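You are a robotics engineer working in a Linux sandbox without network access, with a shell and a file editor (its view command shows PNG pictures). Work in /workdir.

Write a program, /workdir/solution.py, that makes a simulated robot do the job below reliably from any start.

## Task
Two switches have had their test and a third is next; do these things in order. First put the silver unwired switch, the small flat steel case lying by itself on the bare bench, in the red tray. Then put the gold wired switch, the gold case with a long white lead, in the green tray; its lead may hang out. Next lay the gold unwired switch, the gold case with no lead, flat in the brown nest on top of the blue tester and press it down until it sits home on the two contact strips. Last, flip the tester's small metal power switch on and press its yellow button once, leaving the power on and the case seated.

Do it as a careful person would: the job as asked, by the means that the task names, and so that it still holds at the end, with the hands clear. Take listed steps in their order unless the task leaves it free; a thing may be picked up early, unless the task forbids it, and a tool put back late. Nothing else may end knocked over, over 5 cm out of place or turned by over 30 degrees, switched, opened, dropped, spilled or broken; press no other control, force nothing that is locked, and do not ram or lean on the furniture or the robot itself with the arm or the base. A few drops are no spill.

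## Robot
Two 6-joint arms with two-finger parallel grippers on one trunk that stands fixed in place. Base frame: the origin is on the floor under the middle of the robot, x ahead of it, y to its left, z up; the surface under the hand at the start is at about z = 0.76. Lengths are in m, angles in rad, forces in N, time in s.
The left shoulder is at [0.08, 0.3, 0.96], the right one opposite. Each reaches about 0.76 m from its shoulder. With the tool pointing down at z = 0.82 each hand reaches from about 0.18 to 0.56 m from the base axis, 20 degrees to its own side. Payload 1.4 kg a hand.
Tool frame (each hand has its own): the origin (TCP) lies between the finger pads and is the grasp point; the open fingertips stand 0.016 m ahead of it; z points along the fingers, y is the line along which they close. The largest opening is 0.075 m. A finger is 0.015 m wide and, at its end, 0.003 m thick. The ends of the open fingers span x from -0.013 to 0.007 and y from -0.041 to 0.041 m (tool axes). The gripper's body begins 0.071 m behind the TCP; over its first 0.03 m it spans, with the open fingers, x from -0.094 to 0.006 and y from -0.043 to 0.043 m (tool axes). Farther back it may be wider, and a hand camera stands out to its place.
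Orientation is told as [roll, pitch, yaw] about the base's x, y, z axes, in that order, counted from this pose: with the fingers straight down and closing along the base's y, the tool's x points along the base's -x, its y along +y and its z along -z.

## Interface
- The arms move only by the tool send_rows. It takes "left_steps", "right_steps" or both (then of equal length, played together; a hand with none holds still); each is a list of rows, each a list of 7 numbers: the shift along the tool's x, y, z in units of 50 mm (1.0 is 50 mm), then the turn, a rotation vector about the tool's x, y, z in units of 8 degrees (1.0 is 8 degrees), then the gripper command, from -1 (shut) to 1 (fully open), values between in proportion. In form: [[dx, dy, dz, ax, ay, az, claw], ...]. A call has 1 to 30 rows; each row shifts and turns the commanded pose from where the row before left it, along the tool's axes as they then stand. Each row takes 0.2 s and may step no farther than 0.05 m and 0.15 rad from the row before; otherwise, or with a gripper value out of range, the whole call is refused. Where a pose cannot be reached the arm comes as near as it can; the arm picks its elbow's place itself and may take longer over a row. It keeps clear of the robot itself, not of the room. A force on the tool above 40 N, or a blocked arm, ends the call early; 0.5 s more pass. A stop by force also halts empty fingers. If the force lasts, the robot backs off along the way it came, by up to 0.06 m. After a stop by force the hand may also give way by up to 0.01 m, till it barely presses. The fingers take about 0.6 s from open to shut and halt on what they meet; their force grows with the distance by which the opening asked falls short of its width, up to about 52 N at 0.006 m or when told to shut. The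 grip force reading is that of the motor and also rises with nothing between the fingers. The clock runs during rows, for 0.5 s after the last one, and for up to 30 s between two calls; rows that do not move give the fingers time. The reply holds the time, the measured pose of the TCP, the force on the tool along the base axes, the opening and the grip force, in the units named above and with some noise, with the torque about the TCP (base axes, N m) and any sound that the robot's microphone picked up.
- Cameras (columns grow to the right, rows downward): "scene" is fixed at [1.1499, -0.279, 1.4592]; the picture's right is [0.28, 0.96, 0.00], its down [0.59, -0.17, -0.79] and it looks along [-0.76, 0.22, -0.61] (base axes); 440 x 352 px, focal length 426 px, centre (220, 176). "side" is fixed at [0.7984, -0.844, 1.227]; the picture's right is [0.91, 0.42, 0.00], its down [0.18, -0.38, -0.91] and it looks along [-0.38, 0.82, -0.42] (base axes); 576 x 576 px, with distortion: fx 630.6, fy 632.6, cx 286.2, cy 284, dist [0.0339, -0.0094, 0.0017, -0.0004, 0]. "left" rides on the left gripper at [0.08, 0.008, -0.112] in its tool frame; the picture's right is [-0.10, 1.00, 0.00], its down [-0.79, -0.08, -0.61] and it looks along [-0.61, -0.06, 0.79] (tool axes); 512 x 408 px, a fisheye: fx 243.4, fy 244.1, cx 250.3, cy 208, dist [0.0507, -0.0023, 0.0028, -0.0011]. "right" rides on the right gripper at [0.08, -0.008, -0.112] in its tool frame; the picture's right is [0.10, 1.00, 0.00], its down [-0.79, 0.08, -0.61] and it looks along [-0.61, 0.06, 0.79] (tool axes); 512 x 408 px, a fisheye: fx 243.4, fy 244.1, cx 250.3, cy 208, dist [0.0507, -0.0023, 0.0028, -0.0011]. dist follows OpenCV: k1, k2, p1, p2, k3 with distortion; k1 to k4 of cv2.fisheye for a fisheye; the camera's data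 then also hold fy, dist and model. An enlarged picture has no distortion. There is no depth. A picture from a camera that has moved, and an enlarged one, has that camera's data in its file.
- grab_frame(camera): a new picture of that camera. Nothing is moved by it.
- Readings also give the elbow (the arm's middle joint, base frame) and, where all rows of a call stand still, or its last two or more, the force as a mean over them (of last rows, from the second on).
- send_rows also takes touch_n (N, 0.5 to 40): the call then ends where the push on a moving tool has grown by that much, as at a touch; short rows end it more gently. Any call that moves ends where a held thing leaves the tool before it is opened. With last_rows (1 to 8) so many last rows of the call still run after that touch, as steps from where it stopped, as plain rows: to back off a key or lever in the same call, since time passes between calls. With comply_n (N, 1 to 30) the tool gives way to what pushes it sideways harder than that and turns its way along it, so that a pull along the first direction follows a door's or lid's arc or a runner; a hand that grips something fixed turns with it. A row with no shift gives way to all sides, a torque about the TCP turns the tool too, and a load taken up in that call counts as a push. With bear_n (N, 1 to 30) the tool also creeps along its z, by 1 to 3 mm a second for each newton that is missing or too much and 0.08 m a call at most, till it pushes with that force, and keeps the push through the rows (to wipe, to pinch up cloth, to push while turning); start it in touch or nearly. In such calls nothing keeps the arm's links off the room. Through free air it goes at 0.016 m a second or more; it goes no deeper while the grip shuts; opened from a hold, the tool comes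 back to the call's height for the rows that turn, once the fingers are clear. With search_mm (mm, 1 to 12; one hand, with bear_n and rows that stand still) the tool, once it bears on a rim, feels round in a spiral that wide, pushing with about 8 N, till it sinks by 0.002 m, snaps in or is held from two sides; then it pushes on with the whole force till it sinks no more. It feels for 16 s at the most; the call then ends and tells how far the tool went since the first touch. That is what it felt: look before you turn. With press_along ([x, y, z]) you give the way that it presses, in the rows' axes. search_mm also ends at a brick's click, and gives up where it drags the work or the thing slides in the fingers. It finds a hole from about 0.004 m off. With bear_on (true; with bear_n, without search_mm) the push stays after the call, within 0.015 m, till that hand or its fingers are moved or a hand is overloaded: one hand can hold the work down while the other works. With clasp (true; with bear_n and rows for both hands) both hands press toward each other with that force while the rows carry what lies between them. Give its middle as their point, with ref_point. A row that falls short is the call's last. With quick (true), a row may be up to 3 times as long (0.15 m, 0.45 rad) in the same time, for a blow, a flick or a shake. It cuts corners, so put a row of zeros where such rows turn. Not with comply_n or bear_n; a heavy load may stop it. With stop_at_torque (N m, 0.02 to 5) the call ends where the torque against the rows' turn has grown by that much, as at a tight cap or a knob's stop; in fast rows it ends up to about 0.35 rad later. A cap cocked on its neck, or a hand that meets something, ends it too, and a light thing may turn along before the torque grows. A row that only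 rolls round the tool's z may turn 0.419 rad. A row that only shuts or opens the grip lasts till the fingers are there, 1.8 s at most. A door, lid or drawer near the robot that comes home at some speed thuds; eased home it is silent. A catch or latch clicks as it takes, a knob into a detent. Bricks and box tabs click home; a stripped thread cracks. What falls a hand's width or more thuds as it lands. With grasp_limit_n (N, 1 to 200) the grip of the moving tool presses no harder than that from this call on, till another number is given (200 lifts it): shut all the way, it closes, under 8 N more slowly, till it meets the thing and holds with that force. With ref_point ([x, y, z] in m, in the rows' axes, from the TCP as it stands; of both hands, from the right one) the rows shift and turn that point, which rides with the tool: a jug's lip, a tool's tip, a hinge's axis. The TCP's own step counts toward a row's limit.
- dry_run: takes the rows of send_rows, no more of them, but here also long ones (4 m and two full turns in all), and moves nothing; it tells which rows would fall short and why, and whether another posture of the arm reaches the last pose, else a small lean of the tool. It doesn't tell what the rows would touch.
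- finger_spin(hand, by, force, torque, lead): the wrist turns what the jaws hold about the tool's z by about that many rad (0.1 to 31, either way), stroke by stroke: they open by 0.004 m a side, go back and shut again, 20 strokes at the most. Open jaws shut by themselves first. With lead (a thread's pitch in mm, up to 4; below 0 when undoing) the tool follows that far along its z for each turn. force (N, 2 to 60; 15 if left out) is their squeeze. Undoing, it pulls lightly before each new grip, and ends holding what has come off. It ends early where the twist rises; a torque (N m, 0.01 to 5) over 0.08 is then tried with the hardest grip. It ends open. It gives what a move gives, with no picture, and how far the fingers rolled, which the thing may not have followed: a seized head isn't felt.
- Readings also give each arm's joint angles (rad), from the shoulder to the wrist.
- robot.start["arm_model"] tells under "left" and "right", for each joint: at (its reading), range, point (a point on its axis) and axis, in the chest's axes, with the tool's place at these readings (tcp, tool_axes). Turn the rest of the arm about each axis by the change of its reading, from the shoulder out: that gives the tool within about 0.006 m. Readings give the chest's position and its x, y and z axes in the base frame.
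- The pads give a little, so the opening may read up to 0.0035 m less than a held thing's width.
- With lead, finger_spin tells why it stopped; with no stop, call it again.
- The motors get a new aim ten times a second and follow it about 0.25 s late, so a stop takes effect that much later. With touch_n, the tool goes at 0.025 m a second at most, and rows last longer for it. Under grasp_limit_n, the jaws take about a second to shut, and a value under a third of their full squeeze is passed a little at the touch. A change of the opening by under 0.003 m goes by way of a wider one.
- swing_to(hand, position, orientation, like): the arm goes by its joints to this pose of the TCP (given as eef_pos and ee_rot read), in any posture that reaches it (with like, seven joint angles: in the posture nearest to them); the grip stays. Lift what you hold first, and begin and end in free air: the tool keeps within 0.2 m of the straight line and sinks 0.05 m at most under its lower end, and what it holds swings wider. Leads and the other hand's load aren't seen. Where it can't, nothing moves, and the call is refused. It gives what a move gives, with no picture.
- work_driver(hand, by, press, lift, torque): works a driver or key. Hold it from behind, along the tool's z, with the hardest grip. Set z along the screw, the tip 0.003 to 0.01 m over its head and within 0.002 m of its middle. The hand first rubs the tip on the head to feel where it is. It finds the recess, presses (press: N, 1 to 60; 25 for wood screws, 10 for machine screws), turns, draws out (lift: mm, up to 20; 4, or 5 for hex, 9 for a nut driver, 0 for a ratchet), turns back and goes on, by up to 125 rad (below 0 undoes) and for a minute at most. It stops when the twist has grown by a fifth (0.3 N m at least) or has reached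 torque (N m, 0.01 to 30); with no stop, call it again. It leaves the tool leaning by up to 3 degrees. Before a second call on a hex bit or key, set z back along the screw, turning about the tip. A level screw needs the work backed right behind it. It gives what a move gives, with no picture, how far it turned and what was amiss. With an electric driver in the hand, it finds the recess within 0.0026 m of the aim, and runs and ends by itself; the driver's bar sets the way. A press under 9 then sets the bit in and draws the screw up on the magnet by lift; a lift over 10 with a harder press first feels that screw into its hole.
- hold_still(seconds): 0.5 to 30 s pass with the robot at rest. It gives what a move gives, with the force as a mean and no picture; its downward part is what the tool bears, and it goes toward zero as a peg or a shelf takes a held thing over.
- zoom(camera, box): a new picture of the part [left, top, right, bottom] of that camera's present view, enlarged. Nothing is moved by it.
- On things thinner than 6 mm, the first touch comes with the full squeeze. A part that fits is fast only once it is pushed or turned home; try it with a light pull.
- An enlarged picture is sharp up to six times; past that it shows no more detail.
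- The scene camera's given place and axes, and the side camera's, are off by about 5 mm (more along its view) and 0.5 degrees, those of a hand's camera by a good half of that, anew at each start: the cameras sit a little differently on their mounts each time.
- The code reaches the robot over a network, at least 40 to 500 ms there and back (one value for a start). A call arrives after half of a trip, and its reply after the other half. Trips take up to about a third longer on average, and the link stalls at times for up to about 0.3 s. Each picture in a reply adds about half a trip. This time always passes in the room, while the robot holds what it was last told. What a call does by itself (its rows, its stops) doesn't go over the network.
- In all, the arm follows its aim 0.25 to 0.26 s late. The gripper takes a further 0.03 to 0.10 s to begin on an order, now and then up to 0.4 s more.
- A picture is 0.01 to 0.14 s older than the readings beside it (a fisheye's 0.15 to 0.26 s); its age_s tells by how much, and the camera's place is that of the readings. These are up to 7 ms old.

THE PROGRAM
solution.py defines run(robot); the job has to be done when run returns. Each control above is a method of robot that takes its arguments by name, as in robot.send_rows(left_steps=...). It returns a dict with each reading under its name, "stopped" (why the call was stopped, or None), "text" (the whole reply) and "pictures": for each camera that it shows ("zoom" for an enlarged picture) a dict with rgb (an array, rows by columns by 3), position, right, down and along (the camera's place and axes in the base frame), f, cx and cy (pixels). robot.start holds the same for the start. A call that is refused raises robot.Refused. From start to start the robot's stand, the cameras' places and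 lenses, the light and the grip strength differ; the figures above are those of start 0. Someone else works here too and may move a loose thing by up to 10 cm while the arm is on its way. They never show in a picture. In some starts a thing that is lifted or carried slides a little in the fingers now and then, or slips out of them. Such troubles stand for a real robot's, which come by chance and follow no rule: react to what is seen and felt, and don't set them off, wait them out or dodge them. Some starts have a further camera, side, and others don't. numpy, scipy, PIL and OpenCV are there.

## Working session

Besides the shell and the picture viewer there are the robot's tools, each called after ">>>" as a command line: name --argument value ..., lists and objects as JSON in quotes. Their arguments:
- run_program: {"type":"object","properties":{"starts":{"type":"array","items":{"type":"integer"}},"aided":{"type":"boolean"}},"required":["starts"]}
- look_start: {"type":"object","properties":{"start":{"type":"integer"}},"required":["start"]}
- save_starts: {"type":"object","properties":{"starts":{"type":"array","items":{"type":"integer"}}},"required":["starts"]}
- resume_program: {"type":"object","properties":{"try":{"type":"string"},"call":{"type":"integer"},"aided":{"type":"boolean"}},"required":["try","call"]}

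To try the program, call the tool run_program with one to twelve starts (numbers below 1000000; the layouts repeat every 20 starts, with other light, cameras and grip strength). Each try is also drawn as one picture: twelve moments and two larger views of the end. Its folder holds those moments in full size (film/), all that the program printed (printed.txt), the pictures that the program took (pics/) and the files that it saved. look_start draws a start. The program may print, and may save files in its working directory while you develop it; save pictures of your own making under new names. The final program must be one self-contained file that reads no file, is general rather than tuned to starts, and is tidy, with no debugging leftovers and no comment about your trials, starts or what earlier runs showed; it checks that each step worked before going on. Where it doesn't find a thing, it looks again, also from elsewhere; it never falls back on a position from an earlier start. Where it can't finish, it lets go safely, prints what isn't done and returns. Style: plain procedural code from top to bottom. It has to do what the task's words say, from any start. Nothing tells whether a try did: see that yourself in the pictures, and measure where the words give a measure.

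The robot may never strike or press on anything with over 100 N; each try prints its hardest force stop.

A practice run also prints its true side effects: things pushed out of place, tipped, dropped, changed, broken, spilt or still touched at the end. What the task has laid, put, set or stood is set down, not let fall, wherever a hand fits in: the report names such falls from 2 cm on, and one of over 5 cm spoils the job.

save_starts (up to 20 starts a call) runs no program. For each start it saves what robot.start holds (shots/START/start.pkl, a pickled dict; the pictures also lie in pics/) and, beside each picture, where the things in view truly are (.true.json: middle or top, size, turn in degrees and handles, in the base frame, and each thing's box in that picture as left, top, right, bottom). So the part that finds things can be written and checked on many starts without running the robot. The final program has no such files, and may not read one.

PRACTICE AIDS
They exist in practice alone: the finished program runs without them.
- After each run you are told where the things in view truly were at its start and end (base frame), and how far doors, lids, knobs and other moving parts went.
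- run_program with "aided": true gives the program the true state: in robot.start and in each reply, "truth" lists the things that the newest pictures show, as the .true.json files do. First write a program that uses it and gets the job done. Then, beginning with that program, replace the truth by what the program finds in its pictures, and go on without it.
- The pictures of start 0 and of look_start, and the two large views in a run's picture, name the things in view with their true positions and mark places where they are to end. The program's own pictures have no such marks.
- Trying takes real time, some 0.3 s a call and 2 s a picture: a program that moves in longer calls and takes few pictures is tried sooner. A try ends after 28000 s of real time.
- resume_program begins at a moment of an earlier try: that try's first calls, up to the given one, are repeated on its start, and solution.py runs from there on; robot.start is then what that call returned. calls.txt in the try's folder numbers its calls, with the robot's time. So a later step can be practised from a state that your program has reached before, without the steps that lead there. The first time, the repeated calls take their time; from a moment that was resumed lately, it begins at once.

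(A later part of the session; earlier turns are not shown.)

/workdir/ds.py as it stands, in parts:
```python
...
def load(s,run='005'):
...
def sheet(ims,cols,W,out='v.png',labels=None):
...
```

View /workdir/v.png

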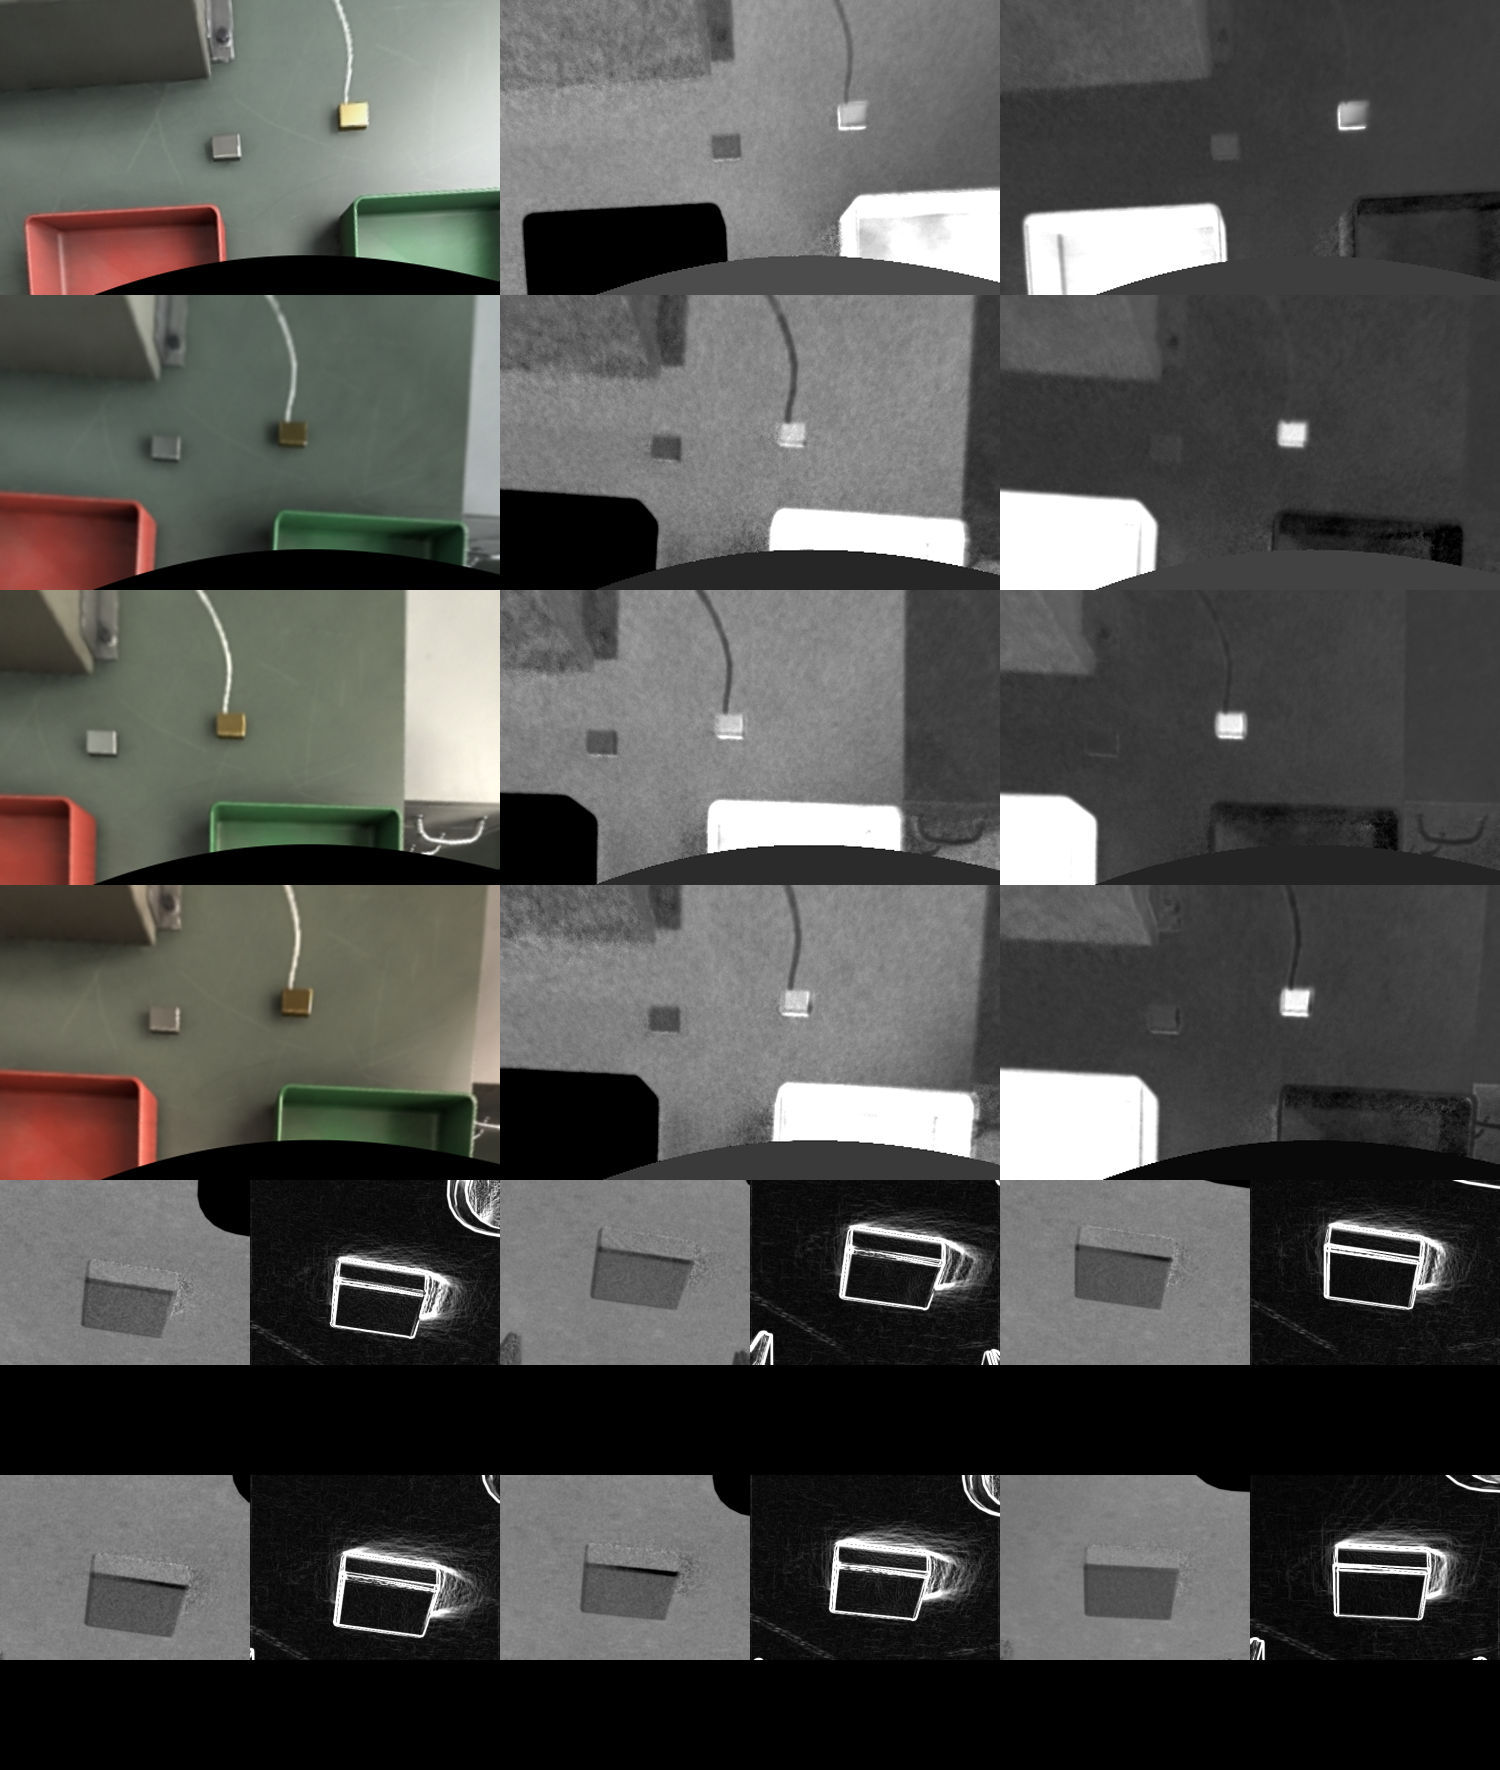

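```bash
cd /workdir; ls; cat base.py; cat fit0.py; cat rect.py; cat ds.py
```

```text
ba.py
base.py
ds.py
fit0.py
g.pkl
kin.py
m_left0.png
m_left1.png
m_right0.png
m_right1.png
m_scene0.png
m_scene1.png
man.py
mm.py
mont.py
pics
rect.py
runs
shots
solution.py
start0
t1.py
tab.py
v.png
import numpy as np, pickle, cv2
from scipy.spatial.transform import Rotation as Rot
R0=np.diag([-1.,1.,-1.])
LOG=[]
np.set_printoptions(precision=4,suppress=True,linewidth=200)
def pose(r,h):
    return np.array(r[h+'_eef_pos']), Rot.from_euler('xyz',r[h+'_ee_rot']).as_matrix()@R0
def rows_to(p0,Ra,p1,Rb,claw,step=0.03,astep=0.12):
    rv=Rot.from_matrix(Ra.T@Rb).as_rotvec()
    n=int(max(1,np.ceil(np.linalg.norm(p1-p0)/step),np.ceil(np.linalg.norm(rv)/astep)))
    rows=[];R=Ra
    for i in range(n):
        rows.append(list(R.T@(p1-p0)/n/0.05)+list(np.degrees(rv/n)/8)+[claw])
        R=R@Rot.from_rotvec(rv/n).as_matrix()
    return [[float(v) for v in r] for r in rows]
def ori(r,p,y): return Rot.from_euler('xyz',[r,p,y]).as_matrix()@R0
def proj(c,P):
    d=np.array(P)-c['position']; x,y,z=d@c['right'],d@c['down'],d@c['along']
    if c.get('model')=='fisheye':
        r=np.hypot(x,y); t=np.arctan2(r,z);k=c['dist']; td=t*(1+k[0]*t**2+k[1]*t**4+k[2]*t**6+k[3]*t**8)
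        return np.array([c['cx']+c['f']*td*x/r,c['cy']+c['fy']*td*y/r])
    return np.array([c['cx']+c['f']*x/z,c['cy']+c.get('fy',c['f'])*y/z])
class X:
    def __init__(s,robot):
        s.robot=robot; s.r=robot.start; s.cam=dict(robot.start['pictures']); s.claw={'left':1,'right':1}
        LOG.append(('start',robot.start))
    def keep(s,tag,r,h=None):
        LOG.append((tag,r))
        if 'left_eef_pos' in r: s.r=r
        if h: 
            extra=[l for l in r['text'].split('\n') if not l.startswith(('left_','right_','chest','t:')) and 'allow a turn' not in l]
            print(f"{tag} t={r['t']} p={r[h+'_eef_pos']} rot={r[h+'_ee_rot']} F={r.get(h+'_mean force',r[h+'_wrist_force'])} w={r[h+'_grip_width']} {r['stopped']} {extra}")
        return r
    def grab(s,cam):
        r=s.keep('grab '+cam,s.robot.grab_frame(camera=cam)); s.cam[cam]=r['pictures'][cam]; return s.cam[cam]
    def zoom(s,cam,P,half):
        u,v=proj(s.cam[cam],P) if len(P)==3 else P
        H,W=s.cam[cam]['rgb'].shape[:2]; u=np.clip(u,half,W-half); v=np.clip(v,half,H-half)
        try: return s.keep('zoom '+cam,s.robot.zoom(camera=cam,box=[int(u-half),int(v-half),int(u+half),int(v+half)]))['pictures']['zoom']
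        except s.robot.Refused as e: print('refused',e)
    def go(s,h,p,R,claw=None,step=0.03,wait=2,**k):
        if claw is not None: s.claw[h]=claw
        claw=s.claw[h]
        rows=rows_to(*pose(s.r,h),np.array(p,float),R,claw,step)
        return s.keep(f'go {h} {np.array(p)}',s.robot.send_rows(**{h+'_steps':rows+[[0]*6+[claw]]*wait},**k),h)
    def rel(s,h,d,n=1,claw=None,wait=2,**k):
        if claw is not None: s.claw[h]=claw
        claw=s.claw[h]
        R=pose(s.r,h)[1]
        rows=[[float(v) for v in R.T@np.array(d)/n/0.05]+[0,0,0,claw]]*n
        return s.keep(f'rel {h} {np.array(d)}',s.robot.send_rows(**{h+'_steps':rows+[[0]*6+[claw]]*wait},**k),h)
    def save(s): pickle.dump(LOG,open('log.pkl','wb'))
    def to(s,h,p,R,claw=None,tol=0.0015,n=4,**k):
        for i in range(n):
            s.go(h,p,R,claw,**k)
            if np.linalg.norm(pose(s.r,h)[0]-p)<tol: break
    def truth(s):
        for tag,r in LOG[::-1]:
            if r.get('truth'):
                t=r['truth']; return t if isinstance(t,list) else t['things']
    def thing(s,name,near):
        c=[t for t in s.truth() if t['name']==name]
        if not c: return None
        return min(c,key=lambda t:np.linalg.norm(np.array(t.get('centre',t.get('top')))-near))
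    def tell(s,name,near):
        t=s.thing(name,near); print('   TRUE',t and {k:t[k] for k in('centre','yaw','tilt','now') if k in t}); return t
from ds import *
from scipy.spatial.transform import Rotation as Rot
from scipy.optimize import least_squares
from scipy import ndimage as ndi
from rect import project
def ray(c,uv):
    uv=np.asarray(uv,float); x=(uv[...,0]-c['cx'])/c['f']; y=(uv[...,1]-c['cy'])/c.get('fy',c['f']); z=np.ones_like(x)
    if c.get('model')=='fisheye':
        td=np.hypot(x,y)+1e-12; t=td.copy(); k=c['dist']
        for _ in range(6): t=td/(1+k[0]*t**2+k[1]*t**4+k[2]*t**6+k[3]*t**8)
        x,y,z=x/td*np.sin(t),y/td*np.sin(t),np.cos(t)
    d=x[...,None]*c['right']+y[...,None]*c['down']+z[...,None]*c['along']
    return d/np.linalg.norm(d,axis=-1,keepdims=True)
def place(P,x,piv): return Rot.from_rotvec(x[:3]).apply(P-piv)+piv+x[3:6]
G0=dict(zp=-0.0095,x0=-0.0345,x1=0.1175,y0=-0.158,y1=0.055,dx0=0.061,dx1=0.085,dy0=-0.056,dy1=0.043,zd=-0.0075,hx=0.022,hy=0.027,zt=0.003,bx=0.0225,gy=0.015,px=0.0125)
def segs(g):
    S=[]
    def rect(x0,x1,y0,y1,z,sign,n,w='0123'):
        c=[((x0,y0),(x0,y1),(1,0)),((x1,y0),(x1,y1),(-1,0)),((x0,y0),(x1,y0),(0,1)),((x0,y1),(x1,y1),(0,-1))]
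        for i in w:
            a,b,d=c[int(i)]; S.append((np.r_[a,z],np.r_[b,z],sign*np.r_[d,0],n))
    rect(g['x0'],g['x1'],g['y0'],g['y1'],g['zp'],1,40)
    rect(g['dx0'],g['dx1'],g['dy0'],g['dy1'],g['zd'],1,16)
    rect(-g['hx'],g['hx'],-g['hy'],g['hy'],g['zt'],-1,16,'123')
    rect(-g['bx'],g['bx'],-g['hy'],g['hy'],g['zp'],-1,16,'0')
    rect(-g['px'],g['px'],-0.013,0.013,g['zt'],-1,12,'01')
    P=[];T=[];B=[];I=[]
    for i,(a,b,d,n) in enumerate(S):
        for t in np.linspace(0.08,0.92,n): P.append(a+t*(b-a));T.append((b-a)/np.linalg.norm(b-a));B.append(d);I.append(i)
    return np.array(P),np.array(T),np.array(B),np.array(I)
def measure(c,P,T,B,reach):
    if 'g' not in c: c['g']=cv2.GaussianBlur(c['rgb'][...,1].astype(np.float32),(0,0),0.6)
    uv=project(c,P); t=project(c,P+1e-4*T)-uv; n=np.stack([-t[:,1],t[:,0]],1); n/=np.linalg.norm(n,axis=1)[:,None]
    n*=np.sign(((project(c,P+1e-4*B)-uv)*n).sum(1))[:,None]
    s=np.arange(-reach-1,reach+1.01,0.5); q=uv[:,None]+s[None,:,None]*n[:,None]
    v=ndi.map_coordinates(c['g'],[q[...,1],q[...,0]],order=1,cval=np.nan)
    d=np.nan_to_num(v[:,2:]-v[:,:-2]); s=s[1:-1]
    k=np.argmax((d*np.exp(-0.5*(s/reach)**2))[:,1:-1],1)+1; r=np.arange(len(k))
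    a,b,e=d[r,k-1],d[r,k],d[r,k+1]
    off=s[k]+np.clip(0.25*(a-e)/np.minimum(a-2*b+e,-1e-6),-0.5,0.5)
    ok=(b>5)&np.isfinite(v).all(1)&((P-c['position'])@c['along']>0.02)
    return uv+off[:,None]*n,n,ok
def blob(c,mask,near):
    n,l,st,ce=cv2.connectedComponentsWithStats(mask.astype(np.uint8))
    i=[j for j in range(1,n) if st[j,4]>60 and np.linalg.norm(ce[j]-near)<70]
    return ce[max(i,key=lambda j:st[j,4])] if i else None
def fit(views,N,piv,g,x=None):
    c=views[0]
    if x is None:
        L=np.log(c['rgb']+8.)
        pts=np.array([N+[-.003,-.072,-0.001],N]); uv=project(c,pts)
        a=blob(c,(L[...,1]-L[...,2]>0.5)&(L[...,0]-L[...,1]<0.4)&(c['rgb'][...,0]>110),uv[0]); b=blob(c,(L[...,0]-L[...,1]>0.25)&(L[...,1]-L[...,2]<0.55),uv[1])
        obs=[(p,u) for p,u in zip(pts,(a,b)) if u is not None]
        x=least_squares(lambda x:np.r_[np.concatenate([(project(c,place(p[None],x,piv))[0]-u)/2 for p,u in obs]),x[:3]/.06,x[3:]/.004],np.zeros(6),x_scale=.01).x
    P,T,B,I=segs(g)
    for reach in(12,8,6,4,3,2,2):
        R=Rot.from_rotvec(x[:3]); M=[measure(c,place(P+N,x,piv),R.apply(T),R.apply(B),reach*(c['f']/243)**.7) for c in (views if reach<5 else views[:1])]
        def f(x):
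            Q=place(P+N,x,piv); return np.concatenate([((project(c,Q)-u)*n).sum(1)[ok] for c,(u,n,ok) in zip(views,M)]+[x[:3]/.2,x[3:]/.03])
        s=least_squares(f,x,loss='cauchy',f_scale=reach/4,x_scale=.01); x=s.x
    return x,M,s.fun
if __name__=='__main__':
    ims=[]
    for s in (0,1,13):
        D=load(s)
        for t in('gold130','nest80','nest30','toggle'):
            V=[D[t+' raw']]+([D[t+' zoom']] if t+' zoom' in D else []); piv=np.array(D[t+' at']['left_eef_pos'])
            x,M,r=fit(V,D['N'],piv,G0); print(s,t,np.degrees(x[:3]).round(1),(x[3:]*1000).round(1),np.median(abs(r)).round(2))
            m=cv2.resize(V[0]['rgb'],None,fx=1,fy=1).copy()
            for u in project(V[0],place(segs(G0)[0]+D['N'],x,piv)): cv2.circle(m,(int(round(u[0])),int(round(u[1]))),1,(255,0,255),-1)
            ims.append(m[:300])
    sheet(ims,4,450)
import cv2,json,numpy as np,sys
def load(f):
    c=json.load(open(f[:-3]+'json')); c={k:(np.array(v) if isinstance(v,list) else v) for k,v in c.items()}; c['rgb']=cv2.imread(f)[...,::-1]; return c
def project(c,P):
    d=np.asarray(P)-c['position']; x,y,z=d@c['right'],d@c['down'],d@c['along']
    if c.get('model')=='fisheye':
        r=np.hypot(x,y)+1e-12; t=np.arctan2(r,z);k=c['dist']; td=t*(1+k[0]*t**2+k[1]*t**4+k[2]*t**6+k[3]*t**8)
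        return np.stack([c['cx']+c['f']*td*x/r,c['cy']+c['fy']*td*y/r],-1)
    return np.stack([c['cx']+c['f']*x/z,c['cy']+c.get('fy',c['f'])*y/z],-1)
def top(c,ctr,hx,hy,res,grid=None):
    xs=ctr[0]+np.arange(hx,-hx,-res); ys=ctr[1]+np.arange(hy,-hy,-res)
    X,Y=np.meshgrid(xs,ys,indexing='ij')
    uv=project(c,np.stack([X,Y,np.full_like(X,ctr[2])],-1)).astype(np.float32)
    m=cv2.remap(np.ascontiguousarray(c['rgb']),uv[...,0],uv[...,1],cv2.INTER_LINEAR)
    return m
import pickle,glob,numpy as np,cv2
np.set_printoptions(precision=4,suppress=True,linewidth=200)
STARTS=[0,1,2,3,5,7,8,9,11,13,14,16]
def load(s,run='005'):
    L=pickle.load(open(f'runs/{run}_start{s}/log.pkl','rb')); D={}
    for tag,r in L:
        if tag=='start': D['start']=r
        elif tag.endswith(' raw') or tag.endswith(' zoom'):
            D[tag]=list(r['pictures'].values())[0]
            if 'at' in r: D[tag[:-4]+' at']=r['at']
    T=D['start']['truth']; T=T if isinstance(T,list) else T['things']
    D['N']=np.array([t for t in T if t['name']=='tester nest'][0]['top'])
    return D
def sheet(ims,cols,W,out='v.png',labels=None):
    o=[]
    for i,m in enumerate(ims):
        m=np.ascontiguousarray(m); m=m if m.ndim==3 else np.dstack([m]*3)
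        s=W/m.shape[1]; m=cv2.resize(m,(W,int(m.shape[0]*s)),interpolation=cv2.INTER_AREA if s<1 else cv2.INTER_CUBIC)
        if labels: cv2.putText(m,str(labels[i]),(3,14),0,0.5,(255,255,0),1)
        o.append(m)
    H=max(m.shape[0] for m in o); o=[np.pad(m,((0,H-m.shape[0]),(0,0),(0,0))) for m in o]
    while len(o)%cols:o.append(np.zeros_like(o[0]))
    cv2.imwrite(out,np.vstack([np.hstack(o[i:i+cols]) for i in range(0,len(o),cols)])[...,::-1])
```

View /workdir/start0/pics/000_scene.png

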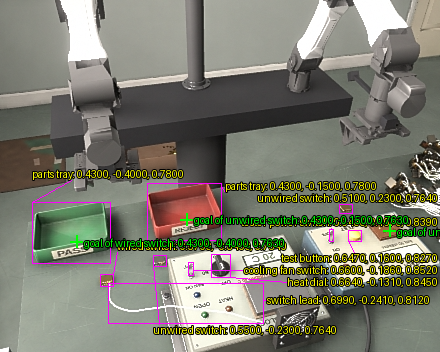

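```bash
cd /workdir; cat kin.py; cat > t2.py <<'E'
from ds import *
D=load(1)
print(D.keys())
tags=['Lsurvey raw','gold130 raw','gold60 raw','gold25 zoom','nest80 raw','nest30 zoom','toggle raw','toggle zoom','Rsurvey raw','silver70 raw','silver30 zoom','wired30 zoom','green raw','red raw','wired70 raw','silver70 zoom']
sheet([D[t]['rgb'] for t in tags],4,480,labels=tags)
E
python3 t2.py; cat solution.py | tail -60
```

```text
import numpy as np,pickle
from scipy.spatial.transform import Rotation as Rot
from scipy.optimize import least_squares
R0=np.diag([-1.,1.,-1.])
def ori(r,p,y): return Rot.from_euler('xyz',[r,p,y]).as_matrix()@R0
def fk(m,q):
    p=np.array(m['tcp']);R=np.array(m['tool_axes']).T
    for i in range(6,-1,-1):
        Q=Rot.from_rotvec(np.array(m['axis'][i])*(q[i]-m['at'][i])).as_matrix()
        p=Q@(p-m['point'][i])+m['point'][i];R=Q@R
    return p+[0,0,0.96],R
I=[0,1,3,4,5,6]
def ik(m,p,R):
    def f(x):
        q=np.zeros(7);q[I]=x;a,B=fk(m,q)
        return np.r_[a-p,0.2*Rot.from_matrix(R.T@B).as_rotvec()]
    rg=np.array(m['range'])[I]
    s=least_squares(f,np.array(m['at'])[I],bounds=(rg[:,0],rg[:,1]))
    return s.x,np.linalg.norm(s.fun)
if __name__=='__main__':
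    M=pickle.load(open('shots/0/start.pkl','rb'))['arm_model']
    for h,p in [('left',[.65,.232,.85]),('left',[.65,.232,.89]),('left',[.645,.107,.86]),('left',[.645,.107,.90]),('left',[.51,.23,.78]),('left',[.61,.23,.78]),('right',[.55,-.13,.78]),('right',[.55,-.13,.86]),('right',[.57,-.34,.78]),('right',[.67,-.34,.78]),('right',[.43,-.05,.78]),('right',[.43,-.05,.86])]:
        print(h,p)
        for pit in (0,-.1,-.2,-.3,-.4,-.5,-.6):
            q,e=ik(M[h],np.array(p),ori(0,pit,0)); print('   ',pit,q.round(2),round(e,4))
dict_keys(['start', 'Lsurvey raw', 'Lsurvey at', 'gold60 raw', 'gold60 at', 'gold60 zoom', 'gold25 raw', 'gold25 at', 'gold25 zoom', 'gold130 raw', 'gold130 at', 'nest80 raw', 'nest80 at', 'nest30 raw', 'nest30 at', 'nest30 zoom', 'toggle raw', 'toggle at', 'toggle zoom', 'Rsurvey raw', 'Rsurvey at', 'silver70 raw', 'silver70 at', 'silver70 zoom', 'silver30 raw', 'silver30 at', 'silver30 zoom', 'wired70 raw', 'wired70 at', 'wired70 zoom', 'wired30 raw', 'wired30 at', 'wired30 zoom', 'green raw', 'green at', 'red raw', 'red at', 'N'])
        return r
    def grab(s,cam):
        r=s.keep('grab '+cam,s.robot.grab_frame(camera=cam)); s.cam[cam]=r['pictures'][cam]; return s.cam[cam]
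    def zoom(s,cam,P,half):
        u,v=proj(s.cam[cam],P) if len(P)==3 else P
        H,W=s.cam[cam]['rgb'].shape[:2]; u=np.clip(u,half,W-half); v=np.clip(v,half,H-half)
        try: return s.keep('zoom '+cam,s.robot.zoom(camera=cam,box=[int(u-half),int(v-half),int(u+half),int(v+half)]))['pictures']['zoom']
        except s.robot.Refused as e: print('refused',e)
    def go(s,h,p,R,claw=None,step=0.03,wait=2,**k):
        if claw is not None: s.claw[h]=claw
        claw=s.claw[h]
        rows=rows_to(*pose(s.r,h),np.array(p,float),R,claw,step)
        return s.keep(f'go {h} {np.array(p)}',s.robot.send_rows(**{h+'_steps':rows+[[0]*6+[claw]]*wait},**k),h)
    def rel(s,h,d,n=1,claw=None,wait=2,**k):
        if claw is not None: s.claw[h]=claw
        claw=s.claw[h]
        R=pose(s.r,h)[1]
        rows=[[float(v) for v in R.T@np.array(d)/n/0.05]+[0,0,0,claw]]*n
        return s.keep(f'rel {h} {np.array(d)}',s.robot.send_rows(**{h+'_steps':rows+[[0]*6+[claw]]*wait},**k),h)
    def save(s): pickle.dump(LOG,open('log.pkl','wb'))
    def to(s,h,p,R,claw=None,tol=0.0015,n=4,**k):
        for i in range(n):
            s.go(h,p,R,claw,**k)
            if np.linalg.norm(pose(s.r,h)[0]-p)<tol: break
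    def truth(s):
        for tag,r in LOG[::-1]:
            if r.get('truth'):
                t=r['truth']; return t if isinstance(t,list) else t['things']
    def thing(s,name,near):
        c=[t for t in s.truth() if t['name']==name]
        if not c: return None
        return min(c,key=lambda t:np.linalg.norm(np.array(t.get('centre',t.get('top')))-near))
    def tell(s,name,near):
        t=s.thing(name,near); print('   TRUE',t and {k:t[k] for k in('centre','yaw','tilt','now') if k in t}); return t
def run(robot):
    x=X(robot)
    N=np.array(x.thing('tester nest',0)['top'])
    C=N+[-0.14,-0.002,-0.066]; S=N+[-0.10,-0.462,-0.066]; Wd=N+[-0.08,-0.572,-0.066]
    def view(h,tag,P,half):
        x.grab(h); LOG[-1]=(tag+' raw',LOG[-1][1]); LOG[-1][1]['at']={k:v for k,v in x.r.items() if k!='pictures'}
        if half: x.zoom(h,P,half); LOG[-1]=(tag+' zoom',LOG[-1][1])
    h='left'; R=ori(0,-0.62,0); tip=R@np.array([0.003,0,0.016])
    x.go(h,[0.48,0.28,0.95],ori(0,-0.5,0),1); view(h,'Lsurvey',C,0)
    x.go(h,C-tip+[0,0,0.06],R,0.3); view(h,'gold60',C,45)
    x.go(h,C-tip+[0,0,0.025],R); view(h,'gold25',C,45)
    x.go(h,C-tip+[0,0,0.13],R); view(h,'gold130',C,0)
    x.go(h,N-tip+[-0.03,-0.02,0.08],R); view(h,'nest80',N,0)
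    x.go(h,N-tip+[0,0,0.03],R,-0.36); view(h,'nest30',N+[0.01,0,0.01],75)
    x.go(h,N-tip+[-0.02,0,0.07],ori(0,-0.75,0),-1)
    x.go(h,N-tip+[-0.025,-0.125,0.05],ori(0,-0.75,0)); view(h,'toggle',N+[0,-0.11,0.0],75)
    x.go(h,[0.48,0.32,0.95],ori(0,-0.5,0),1)
    h='right'; R=ori(0,-0.45,0); tip=R@np.array([0.003,0,0.016])
    x.go(h,[0.52,-0.24,0.95],ori(0,-0.4,0),1); view(h,'Rsurvey',C,0)
    for n,P in (('silver',S),('wired',Wd)):
        x.go(h,P-tip+[-0.01,0,0.07],R,0.3); view(h,n+'70',P,45)
        x.go(h,P-tip+[0,0,0.03],R); view(h,n+'30',P,45)
        x.go(h,P-tip+[-0.02,0,0.09],R)
    x.go(h,N+[-0.22,-0.632,0.03],R,-0.36); view(h,'green',C,0)
    x.go(h,N+[-0.22,-0.382,0.03],R); view(h,'red',C,0)
    x.save()
```

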